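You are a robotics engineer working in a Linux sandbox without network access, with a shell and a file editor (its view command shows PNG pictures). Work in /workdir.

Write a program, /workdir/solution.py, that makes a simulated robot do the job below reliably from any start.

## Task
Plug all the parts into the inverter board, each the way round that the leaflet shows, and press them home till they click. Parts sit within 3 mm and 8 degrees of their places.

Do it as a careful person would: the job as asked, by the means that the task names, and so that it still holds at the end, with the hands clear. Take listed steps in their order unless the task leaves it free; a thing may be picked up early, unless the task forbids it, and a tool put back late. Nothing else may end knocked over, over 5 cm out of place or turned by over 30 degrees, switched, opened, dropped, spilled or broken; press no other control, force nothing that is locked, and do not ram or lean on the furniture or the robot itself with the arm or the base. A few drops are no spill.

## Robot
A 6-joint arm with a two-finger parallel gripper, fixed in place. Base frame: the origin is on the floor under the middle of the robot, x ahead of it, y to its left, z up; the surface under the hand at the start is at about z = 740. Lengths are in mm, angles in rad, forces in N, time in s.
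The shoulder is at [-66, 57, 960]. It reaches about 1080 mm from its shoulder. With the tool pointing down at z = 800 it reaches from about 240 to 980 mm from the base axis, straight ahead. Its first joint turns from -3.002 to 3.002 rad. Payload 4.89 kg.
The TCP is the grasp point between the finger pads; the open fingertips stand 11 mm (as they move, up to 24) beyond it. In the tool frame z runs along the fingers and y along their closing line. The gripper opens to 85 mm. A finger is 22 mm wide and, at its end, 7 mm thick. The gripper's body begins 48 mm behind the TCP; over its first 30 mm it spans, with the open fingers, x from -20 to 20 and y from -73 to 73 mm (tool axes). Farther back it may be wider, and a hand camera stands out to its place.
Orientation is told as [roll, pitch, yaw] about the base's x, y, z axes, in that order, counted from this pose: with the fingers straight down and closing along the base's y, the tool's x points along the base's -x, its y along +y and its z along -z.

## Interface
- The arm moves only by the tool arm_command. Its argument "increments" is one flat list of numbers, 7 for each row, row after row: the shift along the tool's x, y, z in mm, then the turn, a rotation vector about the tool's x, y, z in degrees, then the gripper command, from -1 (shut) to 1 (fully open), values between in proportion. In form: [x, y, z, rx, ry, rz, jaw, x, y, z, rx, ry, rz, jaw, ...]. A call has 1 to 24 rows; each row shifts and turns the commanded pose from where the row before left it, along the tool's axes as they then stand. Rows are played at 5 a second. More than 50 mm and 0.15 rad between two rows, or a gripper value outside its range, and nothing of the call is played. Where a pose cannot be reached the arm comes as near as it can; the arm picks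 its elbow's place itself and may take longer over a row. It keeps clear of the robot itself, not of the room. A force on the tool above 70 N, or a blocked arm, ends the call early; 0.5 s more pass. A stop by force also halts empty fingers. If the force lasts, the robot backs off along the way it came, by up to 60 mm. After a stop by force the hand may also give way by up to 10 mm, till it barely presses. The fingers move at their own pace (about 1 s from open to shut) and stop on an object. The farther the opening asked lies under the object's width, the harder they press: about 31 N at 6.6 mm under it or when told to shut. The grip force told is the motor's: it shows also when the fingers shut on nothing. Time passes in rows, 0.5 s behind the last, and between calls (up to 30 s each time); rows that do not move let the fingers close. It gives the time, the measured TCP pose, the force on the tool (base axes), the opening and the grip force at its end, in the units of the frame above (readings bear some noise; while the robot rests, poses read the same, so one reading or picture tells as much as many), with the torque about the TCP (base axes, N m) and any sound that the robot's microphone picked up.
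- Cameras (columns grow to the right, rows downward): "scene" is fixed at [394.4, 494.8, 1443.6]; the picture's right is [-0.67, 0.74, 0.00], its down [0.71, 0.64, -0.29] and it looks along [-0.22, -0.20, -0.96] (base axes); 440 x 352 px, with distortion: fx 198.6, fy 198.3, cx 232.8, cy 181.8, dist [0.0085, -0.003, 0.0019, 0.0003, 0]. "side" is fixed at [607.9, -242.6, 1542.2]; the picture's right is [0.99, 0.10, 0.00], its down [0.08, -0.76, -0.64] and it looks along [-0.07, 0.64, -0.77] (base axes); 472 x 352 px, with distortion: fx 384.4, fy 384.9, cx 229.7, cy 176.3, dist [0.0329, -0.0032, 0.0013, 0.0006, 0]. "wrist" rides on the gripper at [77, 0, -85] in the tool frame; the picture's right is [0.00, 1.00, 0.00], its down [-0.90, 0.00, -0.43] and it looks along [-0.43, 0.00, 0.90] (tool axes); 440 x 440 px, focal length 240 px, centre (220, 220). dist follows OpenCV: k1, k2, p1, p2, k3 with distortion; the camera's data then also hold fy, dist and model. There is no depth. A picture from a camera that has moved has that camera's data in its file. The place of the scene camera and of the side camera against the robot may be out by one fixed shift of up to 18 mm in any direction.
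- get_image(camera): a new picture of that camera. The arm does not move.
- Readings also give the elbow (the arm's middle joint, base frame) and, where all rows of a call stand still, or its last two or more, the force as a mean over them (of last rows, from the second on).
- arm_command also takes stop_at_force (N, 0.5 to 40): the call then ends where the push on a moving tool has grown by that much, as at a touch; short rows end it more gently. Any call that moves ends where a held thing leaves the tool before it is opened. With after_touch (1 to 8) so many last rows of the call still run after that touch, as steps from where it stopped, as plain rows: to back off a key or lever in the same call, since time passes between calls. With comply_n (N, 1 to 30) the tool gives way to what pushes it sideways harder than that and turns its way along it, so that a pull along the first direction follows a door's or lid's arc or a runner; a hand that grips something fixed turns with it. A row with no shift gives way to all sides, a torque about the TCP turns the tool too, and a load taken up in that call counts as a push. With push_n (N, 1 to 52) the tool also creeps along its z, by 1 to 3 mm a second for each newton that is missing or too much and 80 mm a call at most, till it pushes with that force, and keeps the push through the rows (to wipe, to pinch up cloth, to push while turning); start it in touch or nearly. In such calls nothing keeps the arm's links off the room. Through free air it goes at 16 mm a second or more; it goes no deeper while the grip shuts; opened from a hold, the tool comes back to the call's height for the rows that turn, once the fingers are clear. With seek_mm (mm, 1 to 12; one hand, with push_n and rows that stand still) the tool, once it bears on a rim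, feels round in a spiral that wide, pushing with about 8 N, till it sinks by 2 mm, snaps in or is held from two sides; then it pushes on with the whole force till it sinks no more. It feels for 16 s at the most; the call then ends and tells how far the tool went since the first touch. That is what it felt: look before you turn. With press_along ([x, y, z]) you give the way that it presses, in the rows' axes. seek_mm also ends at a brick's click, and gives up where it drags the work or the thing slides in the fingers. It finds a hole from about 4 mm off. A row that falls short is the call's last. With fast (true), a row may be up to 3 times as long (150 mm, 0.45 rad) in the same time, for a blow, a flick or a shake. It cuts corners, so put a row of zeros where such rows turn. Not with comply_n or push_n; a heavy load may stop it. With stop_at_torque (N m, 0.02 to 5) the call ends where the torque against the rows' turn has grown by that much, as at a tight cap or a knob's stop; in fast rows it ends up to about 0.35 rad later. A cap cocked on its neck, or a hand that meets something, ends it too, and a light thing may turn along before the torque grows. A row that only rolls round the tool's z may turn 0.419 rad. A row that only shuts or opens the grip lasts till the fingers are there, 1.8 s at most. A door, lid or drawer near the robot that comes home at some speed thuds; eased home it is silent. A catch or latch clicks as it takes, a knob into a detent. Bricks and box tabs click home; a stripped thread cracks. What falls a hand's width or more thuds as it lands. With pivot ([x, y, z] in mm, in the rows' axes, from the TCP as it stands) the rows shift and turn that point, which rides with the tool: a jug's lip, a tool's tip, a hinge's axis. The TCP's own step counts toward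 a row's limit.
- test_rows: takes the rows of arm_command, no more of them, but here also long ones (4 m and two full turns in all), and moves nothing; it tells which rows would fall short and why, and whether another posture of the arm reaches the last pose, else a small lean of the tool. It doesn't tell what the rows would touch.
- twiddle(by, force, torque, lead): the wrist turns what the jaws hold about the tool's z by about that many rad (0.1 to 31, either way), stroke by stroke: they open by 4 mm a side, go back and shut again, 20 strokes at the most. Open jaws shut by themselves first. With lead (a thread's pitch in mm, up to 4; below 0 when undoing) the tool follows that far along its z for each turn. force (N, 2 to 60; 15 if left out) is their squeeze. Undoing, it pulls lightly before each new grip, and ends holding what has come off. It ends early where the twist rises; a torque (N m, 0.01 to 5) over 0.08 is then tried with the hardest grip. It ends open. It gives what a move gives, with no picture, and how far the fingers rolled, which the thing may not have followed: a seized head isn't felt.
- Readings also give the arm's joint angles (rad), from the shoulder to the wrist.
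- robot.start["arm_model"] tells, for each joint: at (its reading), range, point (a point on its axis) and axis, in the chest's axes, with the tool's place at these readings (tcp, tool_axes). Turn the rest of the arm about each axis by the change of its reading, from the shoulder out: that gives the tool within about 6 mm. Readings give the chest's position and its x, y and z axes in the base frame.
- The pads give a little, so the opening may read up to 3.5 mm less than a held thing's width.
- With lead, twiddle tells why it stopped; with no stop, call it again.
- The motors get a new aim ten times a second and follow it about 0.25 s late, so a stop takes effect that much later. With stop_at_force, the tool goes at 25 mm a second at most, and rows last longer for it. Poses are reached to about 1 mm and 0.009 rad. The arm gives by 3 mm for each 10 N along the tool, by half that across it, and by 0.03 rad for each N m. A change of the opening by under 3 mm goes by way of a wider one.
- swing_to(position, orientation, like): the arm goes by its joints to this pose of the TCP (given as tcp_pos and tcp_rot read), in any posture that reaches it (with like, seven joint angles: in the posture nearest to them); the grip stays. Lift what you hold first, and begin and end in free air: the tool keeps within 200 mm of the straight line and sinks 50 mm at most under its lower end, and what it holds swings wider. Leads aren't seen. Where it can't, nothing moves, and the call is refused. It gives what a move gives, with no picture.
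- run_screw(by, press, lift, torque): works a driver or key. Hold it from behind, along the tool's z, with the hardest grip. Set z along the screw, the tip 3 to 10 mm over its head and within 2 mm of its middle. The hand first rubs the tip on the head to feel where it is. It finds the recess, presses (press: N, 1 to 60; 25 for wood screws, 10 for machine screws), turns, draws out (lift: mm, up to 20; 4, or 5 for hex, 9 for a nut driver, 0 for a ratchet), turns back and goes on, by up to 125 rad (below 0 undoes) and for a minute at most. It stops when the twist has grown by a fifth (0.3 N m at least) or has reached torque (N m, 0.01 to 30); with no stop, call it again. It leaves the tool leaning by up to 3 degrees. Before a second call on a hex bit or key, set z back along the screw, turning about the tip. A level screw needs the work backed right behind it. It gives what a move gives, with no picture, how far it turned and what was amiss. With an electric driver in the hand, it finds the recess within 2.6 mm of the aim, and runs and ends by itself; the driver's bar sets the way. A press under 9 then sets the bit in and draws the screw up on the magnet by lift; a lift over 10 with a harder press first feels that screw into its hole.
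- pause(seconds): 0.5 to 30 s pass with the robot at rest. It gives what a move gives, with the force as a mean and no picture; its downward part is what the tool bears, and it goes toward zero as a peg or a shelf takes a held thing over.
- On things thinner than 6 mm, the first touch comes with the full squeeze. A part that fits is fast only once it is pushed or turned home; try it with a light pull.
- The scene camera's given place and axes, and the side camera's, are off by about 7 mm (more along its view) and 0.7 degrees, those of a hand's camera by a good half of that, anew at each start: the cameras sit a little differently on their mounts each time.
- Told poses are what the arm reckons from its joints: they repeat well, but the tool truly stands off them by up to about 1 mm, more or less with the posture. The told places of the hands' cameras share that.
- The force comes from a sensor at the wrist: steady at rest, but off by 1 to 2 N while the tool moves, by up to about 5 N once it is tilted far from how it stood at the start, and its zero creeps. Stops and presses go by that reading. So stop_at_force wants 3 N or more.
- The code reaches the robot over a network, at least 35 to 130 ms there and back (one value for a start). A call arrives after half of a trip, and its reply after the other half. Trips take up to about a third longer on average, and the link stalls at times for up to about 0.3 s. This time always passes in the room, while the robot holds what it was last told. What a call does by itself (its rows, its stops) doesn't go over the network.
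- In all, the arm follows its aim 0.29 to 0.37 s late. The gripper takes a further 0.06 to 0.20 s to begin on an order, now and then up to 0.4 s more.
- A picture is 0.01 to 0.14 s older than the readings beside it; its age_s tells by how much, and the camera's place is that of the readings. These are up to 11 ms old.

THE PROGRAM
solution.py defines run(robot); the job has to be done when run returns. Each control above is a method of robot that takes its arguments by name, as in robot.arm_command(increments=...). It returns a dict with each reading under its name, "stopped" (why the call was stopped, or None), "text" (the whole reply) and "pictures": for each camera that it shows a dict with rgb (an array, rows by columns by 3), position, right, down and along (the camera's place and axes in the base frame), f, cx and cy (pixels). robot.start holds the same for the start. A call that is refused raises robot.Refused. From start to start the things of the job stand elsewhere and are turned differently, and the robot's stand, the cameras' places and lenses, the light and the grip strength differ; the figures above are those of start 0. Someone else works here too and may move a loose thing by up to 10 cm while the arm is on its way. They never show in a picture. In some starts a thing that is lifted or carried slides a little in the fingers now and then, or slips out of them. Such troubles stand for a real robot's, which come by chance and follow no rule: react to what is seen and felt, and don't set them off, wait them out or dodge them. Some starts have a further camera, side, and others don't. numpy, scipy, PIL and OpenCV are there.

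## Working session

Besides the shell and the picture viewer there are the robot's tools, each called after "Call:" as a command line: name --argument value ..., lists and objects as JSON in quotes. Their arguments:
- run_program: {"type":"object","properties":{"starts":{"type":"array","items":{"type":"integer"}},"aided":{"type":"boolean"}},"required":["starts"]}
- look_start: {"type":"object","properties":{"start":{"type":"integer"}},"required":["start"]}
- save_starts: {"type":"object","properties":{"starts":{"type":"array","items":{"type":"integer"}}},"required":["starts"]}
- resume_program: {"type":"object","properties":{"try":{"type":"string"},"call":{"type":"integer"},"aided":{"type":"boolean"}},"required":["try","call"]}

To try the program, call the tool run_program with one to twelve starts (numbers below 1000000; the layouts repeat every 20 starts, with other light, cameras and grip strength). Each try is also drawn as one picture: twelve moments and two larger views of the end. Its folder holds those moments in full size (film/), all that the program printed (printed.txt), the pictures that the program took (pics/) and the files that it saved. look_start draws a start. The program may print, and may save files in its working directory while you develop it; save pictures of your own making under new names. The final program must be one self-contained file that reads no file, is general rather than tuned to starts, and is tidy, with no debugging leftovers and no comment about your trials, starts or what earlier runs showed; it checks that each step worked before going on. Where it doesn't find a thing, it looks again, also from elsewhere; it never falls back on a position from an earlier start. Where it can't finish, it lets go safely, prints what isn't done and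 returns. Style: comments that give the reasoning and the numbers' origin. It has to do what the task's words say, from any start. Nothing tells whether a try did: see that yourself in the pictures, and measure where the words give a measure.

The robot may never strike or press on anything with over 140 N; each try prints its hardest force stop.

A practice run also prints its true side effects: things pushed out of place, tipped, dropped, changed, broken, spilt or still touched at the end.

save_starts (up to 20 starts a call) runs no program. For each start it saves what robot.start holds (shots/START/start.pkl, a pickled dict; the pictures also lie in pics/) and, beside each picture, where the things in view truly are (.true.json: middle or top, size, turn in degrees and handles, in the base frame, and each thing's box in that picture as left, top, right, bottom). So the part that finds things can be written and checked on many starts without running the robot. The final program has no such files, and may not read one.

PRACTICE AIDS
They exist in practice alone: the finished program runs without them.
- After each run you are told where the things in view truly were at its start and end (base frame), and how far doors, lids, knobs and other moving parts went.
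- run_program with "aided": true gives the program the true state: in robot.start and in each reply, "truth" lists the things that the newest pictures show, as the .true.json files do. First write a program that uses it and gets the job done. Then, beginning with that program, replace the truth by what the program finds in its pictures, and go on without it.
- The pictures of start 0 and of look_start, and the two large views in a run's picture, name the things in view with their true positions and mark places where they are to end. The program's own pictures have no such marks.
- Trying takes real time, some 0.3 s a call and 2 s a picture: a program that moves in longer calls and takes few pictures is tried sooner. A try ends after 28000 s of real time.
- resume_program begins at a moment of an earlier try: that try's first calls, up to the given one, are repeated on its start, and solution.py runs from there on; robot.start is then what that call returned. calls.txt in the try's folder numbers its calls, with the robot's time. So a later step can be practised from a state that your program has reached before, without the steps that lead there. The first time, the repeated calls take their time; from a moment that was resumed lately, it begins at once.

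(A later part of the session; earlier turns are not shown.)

```bash
cd /workdir; ls; cat a_geometry.py a2_paints.py b_shapes.py c_kinematics.py
```

```text
S.py
__pycache__
base0.py
base1.py
board.pkl
board2.pkl
board3.pkl
build.py
cal.pkl
colours.py
dbg.py
devlib.py
dv.py
fake.py
fitboard.py
fitleaf.py
fitparts.py
lay.py
parts.pkl
pics
rect.py
rect2.py
rect3.py
runs
sh.py
shots
solution.py
src
src_old
start0
stats.py
t1.py
t2.py
t3.py
test_cal.py
test_cal2.py
test_fit.py
test_fit2.py
test_rough.py
v
zoom.pycat: a_geometry.py: No such file or directory
cat: a2_paints.py: No such file or directory
cat: b_shapes.py: No such file or directory
cat: c_kinematics.py: No such file or directory
```

```bash
cd /workdir; cat d_things.py; cat build.py; cat S.py
```

```text
import glob,sys
src=''.join(open(f).read() for f in ['src/a_geometry.py','src/a2_paints.py']+[f for f in sorted(glob.glob('src/[b-z]*.py'))])
extra=''.join(open(f).read() for f in sys.argv[1:])
open('solution.py','w').write(src+extra)
import glob as _g
for _f in ['/workdir/src/a_geometry.py','/workdir/src/a2_paints.py']+sorted(_g.glob('/workdir/src/[b-z]*.py')): exec(compile(open(_f).read(),_f,'exec'))
np.set_printoptions(suppress=True,precision=2,linewidth=170)
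```

```bash
cd /workdir/src; wc *; cat a_geometry.py a2_paints.py b_shapes.py c_kinematics.py
```

```text
   42   304  2183 a2_paints.py
   78   254  2062 a_geometry.py
  225  1340 11448 b_shapes.py
   51   420  2735 c_kinematics.py
  209  1506 11899 d_things.py
  242  1556 12718 e_pictures.py
  140   947  7657 f_board.py
  171  1186  9053 g_parts.py
   95   454  4077 h_arm.py
  151   985  7984 i_room.py
 1404  8952 71816 total
import functools
import itertools
import math

import cv2
import numpy as np
from scipy.spatial import KDTree
from scipy.spatial.transform import Rotation

# ======================================================================================
# Poses: 4 x 4 matrices, lengths in mm
# ======================================================================================

X, Y, Z = np.eye(3)
TOOL_DOWN = np.diag([-1.0, 1.0, -1.0])  # the tool's axes at roll = pitch = yaw = 0


def unit(v):
    v = np.asarray(v, float)
    return v / np.maximum(np.linalg.norm(v, axis=-1, keepdims=True), 1e-12)


def turn(axis, degrees):
    return cv2.Rodrigues(unit(axis) * np.radians(degrees))[0]


def pose(R=None, p=(0, 0, 0)):
    T = np.eye(4)
    if R is not None:
        T[:3, :3] = R
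    T[:3, 3] = p
    return T


def inverse(T):
    return pose(T[:3, :3].T, -T[:3, :3].T @ T[:3, 3])


def place(T, points):
    return np.asarray(points, float) @ T[:3, :3].T + T[:3, 3]


def shifted(T, by):
    return pose(T[:3, :3], T[:3, 3] + by)


def rotvec(R):
    return Rotation.from_matrix(R).as_rotvec()


def twisted(T, twist, about):
    """T shifted by twist[:3] and turned by the rotation vector twist[3:] about a point."""
    R = cv2.Rodrigues(np.array(twist[3:6], float))[0]
    return pose(R, about - R @ about + twist[:3]) @ T


def twist_between(A, B, point=(0, 0, 0)):
    """Shift of a point that rides on A, and the rotation vector, which take A to B."""
    return np.r_[place(B, point) - place(A, point), rotvec(B[:3, :3] @ A[:3, :3].T)]


def apart(A, B, point=(0, 0, 0)):
    """How far two poses differ: mm at the given point, and degrees."""
    twist = twist_between(A, B, point)
    return np.linalg.norm(twist[:3]), np.degrees(np.linalg.norm(twist[3:]))


def between(A, B, share, point=(0, 0, 0)):
    return twisted(A, share * twist_between(A, B, point), place(A, point))


def heading(v):
    return np.degrees(np.arctan2(v[1], v[0]))


def level(degrees):
    return np.array([np.cos(np.radians(degrees)), np.sin(np.radians(degrees)), 0.0])


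# ======================================================================================
# Paints
# ======================================================================================

# Hue and its leeway (degrees), range of saturation and range of brightness of each paint, as
# measured in pictures that are balanced so that the grey mat reads 150, 150, 150.
PAINTS = {
    "mat": (0, 180, (0, 0.04), (70, 225)),
    "table": (141, 10, (0.1, 0.18), (75, 230)),
    "pcb": (141, 9, (0.15, 0.7), (45, 170)),
    "black": (0, 180, (0, 0.1), (0, 80)),
    "grey": (0, 180, (0, 0.08), (25, 190)),
    "white": (0, 180, (0, 0.13), (90, 500)),
    "metal": (0, 180, (0, 0.2), (65, 500)),
    "navy": (-140, 18, (0.2, 0.6), (22, 120)),
    "blue": (-144, 5, (0.45, 0.72), (55, 250)),
    "yellow": (47, 4, (0.5, 0.85), (90, 330)),
    "copper": (38, 9, (0.45, 0.85), (45, 200)),
    "orange": (22, 4, (0.5, 0.8), (65, 320)),
    "green": (123, 5, (0.33, 0.62), (40, 220)),
    "purple": (-91, 9, (0.25, 0.75), (28, 125)),
    "red": (0, 6, (0.42, 0.95), (30, 135)),
}
# "any" is for print, holes and other patches that are of no one colour.
PAINT = {name: index for index, name in enumerate([*PAINTS, "any"])}


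def likeness_to_paints(rgb):
    """For each paint, how well each pixel fits it, from 0 to 1. Grain is about 2.5 levels."""
    red, green, blue = cv2.split(rgb)
    value = np.maximum(np.maximum(red, green), blue)
    chroma, hue = cv2.cartToPolar(red - (green + blue) / 2, 0.866 * (green - blue), angleInDegrees=True)
    maps = np.zeros((len(PAINT), *value.shape), np.float32)
    for index, (middle, leeway, saturation, brightness) in enumerate(PAINTS.values()):
        off_hue = np.maximum(np.abs((hue - middle + 180) % 360 - 180) - leeway, 0) * (np.pi / 180)
        off_chroma = chroma - np.clip(chroma, saturation[0] * value, saturation[1] * value)
        off_value = value - np.clip(value, *brightness)
        maps[index] = np.exp(-0.5 * ((off_hue * chroma / (2 + 0.05 * chroma)) ** 2 +
                                     (off_chroma / (1.5 + 0.025 * value)) ** 2 +
                                     (off_value / (3 + 0.1 * value)) ** 2))
    return maps

# ======================================================================================
# Shapes: every thing is a set of boxes and cylinders with flat marks on them
# ======================================================================================

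# Axes in which a prism's outline is drawn, for each direction in which it is drawn out.
PRISM_AXES = {"z": np.array([X, Y, Z]), "y": np.array([X, Z, Y]), "x": np.array([Y, Z, X])}
CUBE = np.array(list(itertools.product((-1.0, 1.0), repeat=3)))


def ball_of_directions(count):
    """Directions spread evenly, on a golden spiral."""
    z = 1 - 2 * (np.arange(count) + 0.5) / count
    around = np.arange(count) * np.pi * (3 - np.sqrt(5))
    return np.c_[np.sqrt(1 - z * z) * np.cos(around), np.sqrt(1 - z * z) * np.sin(around), z]


DIRECTIONS = ball_of_directions(200)


class Prism:
    """A convex outline drawn out from lo to hi along an axis.

    bevel is the radius of its rounded edges; a smooth prism stands for a cylinder. With facing
    (+1 or -1) it is only a mark on a face that looks that way along the axis. sides gives each
    side a paint of its own. A prism that is not crisp shows no edges worth looking for.
    """

    def __init__(self, outline, lo, hi, paint, axis="z", bevel=0.0, smooth=False, facing=0,
                 sides=None, crisp=True):
        self.outline, self.lo, self.hi = np.array(outline, float), lo, hi  # anticlockwise
        self.axes, self.bevel, self.smooth = PRISM_AXES[axis], bevel, smooth
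        self.facing, self.crisp = facing, crisp
        self.paint, self.side_paints = paint, sides or [paint] * len(self.outline)
        self.steps = np.roll(self.outline, -1, 0) - self.outline
        self.outward = unit(self.steps[:, ::-1] * [1, -1])
        self.corners = np.r_[self.lift(self.outline, lo), self.lift(self.outline, hi)]
        self.normals = np.r_[self.lift(self.outward, 0), [-self.axes[2], self.axes[2]]]
        self.offsets = np.r_[(self.outward * self.outline).sum(1), -lo, hi]

    def lift(self, flat, height):
        return np.c_[flat, np.broadcast_to(height, len(flat))] @ self.axes

    def block(self):
        """Middle, axes, half sizes and radius of the outline's corners, as one row."""
        low, high = np.r_[self.outline.min(0), self.lo], np.r_[self.outline.max(0), self.hi]
        half = (high - low) / 2
        return np.r_[(low + half) @ self.axes, self.axes.ravel(), half, half[:2].min() * self.smooth]

    def edges(self, spacing):
        """Rows of: point, direction, the two faces' normals, bevel, smooth, length stood for."""
        rows = []

        def add(a, b, n1, n2, smooth=False):
            length = np.linalg.norm(b - a)
            count = max(1, int(length / spacing + 0.37))
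            for s in (np.arange(count) + 0.5) / count:
                rows.append(np.r_[a + s * (b - a), (b - a) / length, n1, n2, self.bevel, smooth,
                                  length / count])

        n = len(self.outline)
        low, high, up = self.corners[:n], self.corners[n:], self.axes[2]
        for i in range(n):
            j = (i + 1) % n
            if self.facing:
                add(high[i], high[j], self.facing * up, self.facing * up)
            else:
                add(low[i], low[j], self.normals[i], -up)
                add(high[i], high[j], self.normals[i], up)
                add(low[j], high[j], self.normals[i], self.normals[j],
                    self.smooth and self.side_paints[i] == self.side_paints[j])
        return np.array(rows)

    def skin(self, spacing):
        """Rows of: a point of the surface, its normal, the area that it stands for, its paint."""
        def spread(a, b):
            count = max(1, int(abs(b - a) / spacing + 0.6))
            return a + (b - a) * (np.arange(count) + 0.5) / count

        low, high = self.outline.min(0), self.outline.max(0)
        grid = np.array(list(itertools.product(spread(low[0], high[0]), spread(low[1], high[1]))))
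        grid = grid[(grid @ self.outward.T <= self.offsets[:-2] + 1e-6).all(1)]
        area = cv2.contourArea(self.outline.astype(np.float32))
        patches = [(self.lift(grid, height), sign * self.axes[2], area, self.paint)
                   for sign, height in ((-1, self.lo), (1, self.hi))
                   if self.facing in (0, sign) and len(grid)]
        if not self.facing:
            for corner, step, normal, paint in zip(self.outline, self.steps, self.normals,
                                                   self.side_paints):
                length = np.linalg.norm(step)
                s, h = np.meshgrid(spread(0, length) / length, spread(self.lo, self.hi))
                patches.append((self.lift(corner + s.reshape(-1, 1) * step, h.ravel()), normal,
                                length * (self.hi - self.lo), paint))
        return np.vstack([np.c_[points, np.tile(np.r_[normal, area / len(points), PAINT[paint]],
                                                (len(points), 1))]
                          for points, normal, area, paint in patches])


def rectangle(a, b):
    return [(a[0], b[0]), (a[1], b[0]), (a[1], b[1]), (a[0], b[1])]


def span(width, middle=0.0):
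    return middle - width / 2, middle + width / 2


def circle(radius, a=0.0, b=0.0, count=8):
    angles = (np.arange(count) + 0.5) * 2 * np.pi / count
    # The corners lie as far outside the true circle as the sides' middles lie inside it.
    radius = radius * 2 / (1 + np.cos(np.pi / count))
    return np.c_[a + radius * np.cos(angles), b + radius * np.sin(angles)]


def box(x, y, z, paint, **more):
    return Prism(rectangle(x, y), z[0], z[1], paint, **more)


def mark(outline, height, paint, axis="z", facing=1, crisp=True):
    return Prism(outline, height, height, paint, axis, facing=facing, crisp=crisp)


class Shape:
    """Prisms in one frame."""

    def __init__(self, prisms, edge_spacing=2.0):
        self.prisms, self.edge_spacing = prisms, edge_spacing
        self.solids = [p for p in prisms if not p.facing]
        self.corners = np.vstack([p.corners for p in self.solids])
        self.normals = np.vstack([p.normals for p in self.solids])
        self.offsets = np.concatenate([p.offsets for p in self.solids])
        self.first_face = np.cumsum([0] + [len(p.offsets) for p in self.solids[:-1]])
        self.middle = (self.corners.min(0) + self.corners.max(0)) / 2
        self.radius = np.linalg.norm(self.corners - self.middle, axis=1).max()
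        self.blocks = np.array([p.block() for p in self.solids])
        # The paints that each solid may show, its marks' included, as a set of bits.
        self.block_paints = np.array([
            sum(1 << PAINT[paint] for paint in {solid.paint, *solid.side_paints} | {
                m.paint for m in prisms if m.facing and
                (m.corners.mean(0) @ solid.normals.T - solid.offsets).max() < 1})
            for solid in self.solids])

    def edges(self):
        edges = np.vstack([p.edges(self.edge_spacing) for p in self.prisms if p.crisp])
        # An edge that is sunk in another prism never shows.
        return edges[self.gap(edges[:, :3] + 0.1 * (edges[:, 6:9] + edges[:, 9:12])) > -0.05]

    @functools.lru_cache(maxsize=None)
    def skin(self, spacing):
        """Rows as Prism.skin gives them, and from which of the DIRECTIONS each can be seen."""
        skins = []
        for i, prism in enumerate(self.prisms):
            skin = prism.skin(spacing * (0.6 if prism.facing else 1))
            bare = self.gap(skin[:, :3] + 0.3 * skin[:, 3:6]) > 0
            for later in self.prisms[i + 1:]:
                if later.facing:
                    outside = (skin[:, :3] @ later.normals.T - later.offsets)[:, :-2].max(1)
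                    bare &= (outside > 0) | (skin[:, 3:6] @ later.axes[2] * later.facing < 0.5)
            skins.append(skin[bare])
        skin = np.vstack(skins)
        lifted = skin[:, :3] + 0.6 * skin[:, 3:6]
        seen = [(skin[:, 3:6] @ d < 0.1) | ~self.hides(lifted, self.middle + 200 * d)
                for d in DIRECTIONS]
        return skin.astype(np.float32), np.array(seen)

    def gap(self, points):
        """Distance of points from the shape (negative inside; an underestimate off its edges)."""
        heights = points @ self.normals.T - self.offsets
        return np.maximum.reduceat(heights, self.first_face, axis=1).min(1)

    def hides(self, points, eye):
        """Which of the points the shape hides from an eye; all in the shape's frame."""
        start = (points @ self.normals.T - self.offsets).astype(np.float32)
        rate = (self.normals @ eye - self.offsets).astype(np.float32) - start
        rate[np.abs(rate) < 1e-6] = 1e-6
        crossing = -start / rate
        enter = np.maximum.reduceat(np.where(rate < 0, crossing, 0), self.first_face, axis=1)
        leave = np.minimum.reduceat(np.where(rate > 0, crossing, 1), self.first_face, axis=1)
        return (leave > np.maximum(enter, 0) + 1e-3).any(1)


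class Blocks:
    """The solids of placed shapes, [(shape, pose), ...], for distances and silhouettes."""

    def __init__(self, placed):
        rows = np.vstack([shape.blocks for shape, _ in placed])
        T = np.array([T for shape, T in placed for _ in shape.blocks])
        self.middles = np.einsum("nij,nj->ni", T[:, :3, :3], rows[:, :3]) + T[:, :3, 3]
        self.axes = rows[:, 3:12].reshape(-1, 3, 3) @ T[:, :3, :3].transpose(0, 2, 1)
        self.halves, self.rounding = rows[:, 12:15], rows[:, 15]
        self.paints = np.concatenate([shape.block_paints for shape, _ in placed])
        reach = np.einsum("ni,nij->nj", self.halves, np.abs(self.axes))
        self.low, self.high = self.middles - reach, self.middles + reach

    def gaps(self, points, radii, far):
        """Distance of each ball from the nearest solid (negative inside), far at the most."""
        reach = np.broadcast_to(radii + far, len(points))[:, None]
        low, high = points - reach, points + reach
        near = np.flatnonzero((self.high > low.min(0)).all(1) & (self.low < high.max(0)).all(1))
        close = low[:, 2, None] < self.high[near, 2]
        for k in (0, 1):
            close &= (low[:, k, None] < self.high[near, k]) & (high[:, k, None] > self.low[near, k])
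        ball, solid = np.nonzero(close)
        solid = near[solid]
        local = np.einsum("nij,nj->ni", self.axes[solid], points[ball] - self.middles[solid])
        out, rounding = np.abs(local) - self.halves[solid], self.rounding[solid]
        side = outside(out[:, 0] + rounding, out[:, 1] + rounding) - rounding
        gaps = np.full(len(points), float(far))
        np.minimum.at(gaps, ball, outside(side, out[:, 2]) + far - reach[ball, 0])
        return gaps

    def in_front(self, point, eye):
        """Which solids may stand between a point and an eye.

        A solid cannot, if both lie beyond the face that the point is farthest out of.
        """
        here = np.einsum("nij,nj->ni", self.axes, point - self.middles)
        there = np.einsum("nij,nj->ni", self.axes, eye - self.middles)
        rows, face = np.arange(len(here)), (np.abs(here) - self.halves).argmax(1)
        return there[rows, face] * np.sign(here[rows, face]) < self.halves[rows, face]


def outside(a, b):
    """Signed distance from a corner, given the signed distances from its two sides."""
    return np.hypot(np.maximum(a, 0), np.maximum(b, 0)) + np.minimum(np.maximum(a, b), 0)

# ======================================================================================
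# The arm's kinematics. Link lengths and joint ranges are those of the robot's arm model.
# ======================================================================================

SHOULDER = np.array([60.0, 0.0, 960.0])  # where the first two axes meet
UPPER_ARM, FOREARM, SIDE_OFFSET, WRIST_OFFSET, HAND = 425.0, 392.0, 134.0, 100.0, 242.0
# The ranges, less a margin; the elbow and the fifth joint also keep off their singular ends.
JOINTS_LOW = np.array([-2.9, -1.6, 0.22, -1.1, 0.35, -3.0])
JOINTS_HIGH = np.array([2.9, 1.9, 2.8, 4.7, 2.8, 3.0])


def joints_for(T):
    """Joint angles for a tool pose, elbow up and wrist as at the start; None if out of reach."""
    z = T[:3, 2]
    w = T[:3, 3] - HAND * z - SHOULDER
    far = math.hypot(w[0], w[1])
    if far < SIDE_OFFSET + 40:
        return None
    q1 = math.atan2(w[1], w[0]) - math.asin(SIDE_OFFSET / far)
    c, s = math.cos(q1), math.sin(q1)
    out, side = z[0] * c + z[1] * s, z[1] * c - z[0] * s
    slope = math.atan2(-out, -z[2])  # of the link between the fourth and the fifth joint
    x = w[0] * c + w[1] * s - WRIST_OFFSET * math.cos(slope)
    h = w[2] + WRIST_OFFSET * math.sin(slope)
    bend = (x * x + h * h - UPPER_ARM ** 2 - FOREARM ** 2) / (2 * UPPER_ARM * FOREARM)
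    if abs(bend) >= 1:
        return None
    q3 = math.acos(bend)
    q2 = math.atan2(x, h) - math.atan2(FOREARM * math.sin(q3), UPPER_ARM + FOREARM * bend)
    link = np.array([c * math.cos(slope), s * math.cos(slope), -math.sin(slope)])
    q = np.array([q1, q2, q3, q2 + q3 - slope, math.acos(max(-1.0, min(1.0, side))),
                  math.atan2(T[:3, 1] @ link, -T[:3, 0] @ link)])
    return q if (q > JOINTS_LOW).all() and (q < JOINTS_HIGH).all() else None


def chain(q):
    """The tool's pose at these joint angles, and the middles of the elbow and the three wrists."""
    out, side = level(math.degrees(q[0])), level(math.degrees(q[0]) + 90)
    elbow = SHOULDER + UPPER_ARM * (math.sin(q[1]) * out + math.cos(q[1]) * Z)
    forearm_end = elbow + FOREARM * (math.sin(q[1] + q[2]) * out + math.cos(q[1] + q[2]) * Z)
    slope = q[1] + q[2] - q[3]
    link = math.cos(slope) * out - math.sin(slope) * Z
    ahead = -math.sin(slope) * out - math.cos(slope) * Z
    z = math.cos(q[4]) * side + math.sin(q[4]) * ahead
    across = math.cos(q[4]) * ahead - math.sin(q[4]) * side
    x = -math.cos(q[5]) * link - math.sin(q[5]) * across
    y = math.sin(q[5]) * link - math.cos(q[5]) * across
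    second = forearm_end + SIDE_OFFSET * side
    third = second + WRIST_OFFSET * link
    return pose(np.array([x, y, z]).T, third + HAND * z), np.array([elbow, forearm_end, second, third])
```

```bash
cd /workdir/src; cat d_things.py
```

```text
# ======================================================================================
# The kit. Sizes are measured from close pictures, and from the fingers' opening on the parts.
#
# The board's frame has x along its long side, toward the relay; y toward the leaflet; z up from
# the mat. A part's frame stands in the middle of its body's underside and, once the part is
# seated the way round that the leaflet shows, has the board's axes: the capacitor's stripe
# toward +x, the cards' chips and the terminals' wire holes toward -y, the relay's bar and the
# wide end of the sensor's wedge toward -x.
# ======================================================================================

PCB_TOP, MAT_THICKNESS = 30.5, 8.0
MAT = ((-390, 390), (-115, 250))
TABLE = ((-600, 600), (-370, 465))


class Kind:
    """A kind of part.

    seats: where its sockets are, with their size, the height of their tops and their paint.
    nests: the black holders on the mat that fit it, each with its turn in degrees.
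    grips: where the pads may bear: closing axis, ranges of x, y and z, and what it costs.
    """

    def __init__(self, name, prisms, seats, socket, nests, grips, reversible=False):
        self.name, self.shape, self.reversible = name, Shape(prisms), reversible
        self.paint, self.round = prisms[0].paint, prisms[0].smooth and prisms[0].axes[2, 2] == 1
        self.pin_length, self.height = -self.shape.corners[:, 2].min(), self.shape.corners[:, 2].max()
        self.grips = grips
        width, depth, top, paint = socket
        self.seats = [pose(None, (x, y, top)) for x, y in seats]
        self.sockets = [box(span(width, x), span(depth, y), (PCB_TOP - 1, top), paint) for x, y in seats]
        # A nest is a copy of the socket, 1.5 mm larger, without the top millimetre's lead-in.
        top -= PCB_TOP + 0.9
        self.nests = [pose(turn(Z, degrees), (x, y, top)) for x, y, degrees in nests]
        self.nest_boxes = [box(span((depth if degrees else width) + 1.5, x),
                               span((width if degrees else depth) + 1.5, y), (-1, top), "black")
                           for x, y, degrees in nests]

    def marked(self):
        """Which points of the body's fine skin differ from its main paint."""
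        skin, _ = self.shape.skin(1.2)
        return (skin[:, 2] > 0) & ~np.isin(skin[:, 7], (PAINT[self.paint], PAINT["any"]))


def pins(places, length, width=1.4, depth=1.4):
    return [box(span(width, x), span(depth), (-length, 0), "metal", crisp=width > 5) for x in places]


def card(name, paint, width, height, chip, lamp, tabs, **more):
    chip_x, chip_z = chip
    prisms = [box(span(width), span(1.6), (0, height), paint),
              box(chip_x, (-10.2, -0.8), chip_z, "black", bevel=0.4),
              box(lamp[0], (-4.2, -0.8), lamp[1], "any", crisp=False),
              *[box(span(w, x), span(1.6), (-8, 0), "any", crisp=False) for x, w in tabs]]
    return Kind(name, prisms, grips=[(Y, chip_x, (-10.2, 0.8), chip_z, 0),
                                     (X, span(width), span(1.6), (0, height), 2),
                                     (X, chip_x, (-10.2, -0.8), chip_z, 2)], **more)


def block_grips(width, depth, height, pin_length):
    """Across either pair of sides; or, only to move the part, from its top to its pins' ends."""
    return [(X, span(width), span(depth), (0, height), 0.2),
            (Y, span(width), span(depth), (0, height), 0),
            (Z, span(width - 8), span(2), (-pin_length, height), 4)]


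def terminal(name, paint, width, screws, **more):
    prisms = [box(span(width), span(16.7), (0, 20.8), paint, bevel=0.7),
              *[box(span(6, x), span(6), (-8.5, 0), paint, bevel=0.5) for x in screws],
              *[mark(circle(2.85, x, 0, 10), 21.1, "metal") for x in screws],
              *[mark(rectangle(span(6.6, x), (6, 14)), -8.55, "black", "y", -1) for x in screws]]
    return Kind(name, prisms, grips=block_grips(width, 16.7, 20.8, 8.5), **more)


# In the order of the leaflet's steps.
KINDS = [
    card("gate driver card", "purple", 35.8, 34.2, chip=((-14.9, 6.2), (15.5, 32.3)),
         lamp=((9.7, 15.1), (21.2, 29.3)), tabs=((-7.2, 16.5), (10.5, 9.2)),
         seats=[(-24, 58), (26, 58), (-24, 13), (26, 13)], socket=(40.2, 9.2, 41, "black"),
         nests=[(-270, 120, 0), (-200, 120, 0), (200, 120, 0), (270, 120, 0)]),
    Kind("capacitor",
         [Prism(circle(14.85, count=30), 0, 40.1, "navy", bevel=1, smooth=True,
                sides=["white"] * 2 + ["navy"] * 25 + ["white"] * 3),
          *pins((-5, 5), 6), mark(circle(11.5, count=20), 40.3, "metal"),
          mark(rectangle((11.1, 14.4), span(11.4)), 40.6, "white")],
         seats=[(-94, -36), (-94, 11), (-94, 58)], socket=(26.2, 22.2, 38, "black"),
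         nests=[(-200, 50, 0), (-270, 50, 90), (-340, 50, 0)],
         grips=[(X, span(30), span(1), (1, 39), 0)]),
    Kind("current sensor",
         [box(span(29.8), span(13.4), (0, 27.4), "blue", bevel=0.7), *pins((-9, 3, 9), 6.6),
          mark([(-9.5, -4.6), (10, -0.9), (10, 0.9), (-9.5, 4.6)], 27.7, "white")],
         seats=[(95, 8)], socket=(30.4, 14.4, 39, "white"), nests=[(270, 50, 90)],
         grips=block_grips(29.8, 13.4, 27.4, 6.6)),
    Kind("ring choke",
         [Prism(circle(17.9, 0, 23.3, 30), -6.4, 6.4, "copper", "y", bevel=1.5, smooth=True),
          box(span(35.7), span(19.6), (0, 4.7), "black", bevel=0.5), *pins((-12, 12), 6.6),
          *[mark(circle(9.2, 0, 23.3, 16), 6.4 * side, "any", "y", side) for side in (-1, 1)]],
         seats=[(95, 55)], socket=(36.4, 20.4, 39, "white"), nests=[(340, 50, 0)],
         grips=[(Y, span(26), span(14), (11, 38), 0), (X, span(37), span(12), (22, 24.6), 0.2)],
         reversible=True),
    card("control card", "red", 60, 40.6, chip=((-25, 10.4), (20.2, 37.9)),
         lamp=((18.4, 23.5), (27.6, 35.7)), tabs=((-9.4, 34.4), (19.4, 13.1)),
         seats=[(4, -28)], socket=(64.2, 9.2, 41, "black"), nests=[(210, -15, 0)]),
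    Kind("relay",
         [box(span(28.8), span(25.8), (0, 25.4), "black", bevel=0.7),
          *pins((-8,), 8.6, 5, 1), *pins((3, 9.5), 8.6, 2.8, 1),
          mark(rectangle((-12.7, -6), span(22.5)), 25.7, "white"),
          mark(rectangle((-4, 12.5), span(19)), 25.7, "any", crisp=False)],
         seats=[(100, -36)], socket=(32.3, 26.3, 41, "grey"), nests=[(200, 50, 0)],
         grips=block_grips(28.8, 25.8, 25.4, 8.6)),
    Kind("fuse",
         [box(span(28.8), span(6.6), (0, 18.6), "yellow", bevel=0.5),
          box(span(28.8), span(8.6), (18.5, 22), "yellow", bevel=0.5), *pins((-8, 8), 11.6, 8.3)],
         seats=[(-45, -68), (0, -68)], socket=(34.2, 12.3, 44, "black"),
         nests=[(-200, -15, 0), (-270, -15, 90)],
         grips=[(X, span(28.8), span(6.6), (0, 22), 0), (Y, span(28.8), span(8.6), (18.5, 22), 0),
                (Z, span(22), span(1.4), (-11.6, 22), 4)], reversible=True),
    terminal("green terminal block", "green", 30.5, (-10.2, 0, 10.2), seats=[(55, -72)],
             socket=(34.9, 14.4, 41, "green"), nests=[(300, -15, 0)]),
    terminal("orange terminal block", "orange", 20.2, (-5.1, 5.1), seats=[(-112, -73)],
             socket=(24.7, 14.4, 41, "orange"), nests=[(-340, -15, 0)]),
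]


def board_prisms():
    heat_sink = box(span(270), span(170), (-1, PCB_TOP - 1.5), "grey", crisp=False)
    pcb = box(span(270), span(170), (PCB_TOP - 1.6, PCB_TOP), "pcb")
    # White bars beside the capacitors' sockets show where the stripes go.
    bars = [mark(rectangle((-77.8, -69.3), span(22.5, y)), PCB_TOP, "white") for y in (-36, 11, 58)]
    return [heat_sink, pcb, *bars, *[p for kind in KINDS for p in kind.sockets + kind.nest_boxes]]


BOARD = Shape(board_prisms(), edge_spacing=4.0)
# The mat has black sides, and black lettering in one corner.
MAT_SHAPE = Shape([box(*MAT, (-MAT_THICKNESS, 0), "mat"),
                   box(MAT[0], span(0.2, MAT[1][0]), (-MAT_THICKNESS, 0), "black"),
                   box(MAT[0], span(0.2, MAT[1][1]), (-MAT_THICKNESS, 0), "black"),
                   box(span(0.2, MAT[0][0]), MAT[1], (-MAT_THICKNESS, 0), "black"),
                   box(span(0.2, MAT[0][1]), MAT[1], (-MAT_THICKNESS, 0), "black"),
                   box((-378, -285), (-110, -96), (-1, 0), "black")])
# The table stands in a corner of the room. Nothing lower than its top is of use to the arm.
TABLE_SHAPE = Shape([box(span(4000), span(4000), (-300, -MAT_THICKNESS), "table")])
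WALLS = Shape([box(span(4000), (TABLE[1][1], 900), (-300, 1500), "any"),
               box((TABLE[0][1], 1100), span(4000), (-300, 1500), "any")])
# The leaflet, 420 by 325 mm, stands just behind the mat and leans back by 28 degrees.
LEAFLET = Shape([box(span(422), (0, 80), (-10, 328), "any")])
BENCH = [(BOARD, pose()), (MAT_SHAPE, pose()), (TABLE_SHAPE, pose()), (WALLS, pose()),
         (LEAFLET, pose(turn(X, -28.3), (0, 253, -MAT_THICKNESS)))]

# ======================================================================================
# The hand and the arm, as balls
# ======================================================================================

FULL_OPENING, PAD_WIDTH, PAD_LENGTH = 85.0, 22.0, 37.5
# The wrist camera in the tool's frame, as the robot tells it: right, down, along, place.
MOUNT = pose(np.array([[0, 1, 0], [-0.9028, 0, -0.43], [-0.43, 0, 0.9028]]).T, (76.9, 0, -83.6))


def fingertip(opening):
    """How far the fingertips stand beyond the TCP: they swing on links of 57.5 mm."""
    return math.sqrt(57.5 ** 2 - (37 - (85.4 - opening) / 2) ** 2) - 33


def balls(x, y, z, radius):
    """Balls that fill a box, as rows of middle and radius."""
    def spread(low, high):
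        inner = max(high - low - 2 * radius, 0)
        return (low + high) / 2 + np.linspace(-0.5, 0.5, math.ceil(inner / (1.6 * radius)) + 1) * inner

    return np.array([(*p, radius) for p in itertools.product(spread(*x), spread(*y), spread(*z))])


def rod(a, b, radius):
    count = math.ceil(np.linalg.norm(np.subtract(b, a)) / (1.2 * radius)) + 1
    return np.c_[np.linspace(a, b, count), np.full(count, radius)]


# A finger, with y counted out from the pad's face and z from its tip: the tip's corners, the
# pad, the stiffener behind it, the knuckle.
FINGER = np.vstack([[(x, y, 0, 0) for x in (-11, -5.5, 0, 5.5, 11) for y in (0, 7.5)],
                    balls((-11, 11), (0, 7.5), (-12, 0), 2),
                    balls((-11, 11), (0, 7.5), (-39, -10), 3.75),
                    balls((-8, 8), (6, 14), (-38, -7), 4),
                    balls((-12, 12), (10, 22), (-42, -29), 6),
                    balls((-14, 14), (0, 32), (-58, -37), 7)])
# Palm, motor, coupling and force sensor; then the camera with its strut.
PALM = np.vstack([balls((-24, 24), (-38, 38), (-100, -62), 13), rod((0, 0, -108), (0, 0, -205), 43),
                  balls((66, 104), (-18, 18), (-114, -76), 10), rod((40, 0, -125), (80, 0, -105), 10)])


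@functools.lru_cache(maxsize=None)
def hand_balls(opening):
    """The hand at an opening, in the tool's frame; the fingers' balls come first."""
    half, tip = opening / 2, fingertip(opening)
    crank = math.radians(-11 + 46 * (1 - opening / FULL_OPENING))
    elbow = (30.6 + 32 * math.cos(crank), -83.5 + 32 * math.sin(crank))
    links = np.vstack([rod((x, 13, -77.5), (x, half + 7.5, tip - 44.5), 7) for x in (-13, 0, 13)] +
                      [rod((x, *elbow), (x, half + 25.5, tip - 51), 8) for x in (-6, 6)] +
                      [rod((x, *elbow), (x, 30.6, -83.5), 9) for x in (-6, 6)])
    finger, mirror = FINGER + (0, half, tip, 0), (1, -1, 1, 1)
    return np.vstack([finger, finger * mirror, links, links * mirror, PALM])


def arm_balls(q):
    """The wrist's housings and the forearm at these joint angles, in the base's frame."""
    elbow, first, second, third = chain(q)[1]
    return np.vstack([rod(elbow, first, 52), rod(first, second, 60), rod(second, third, 60)])
```

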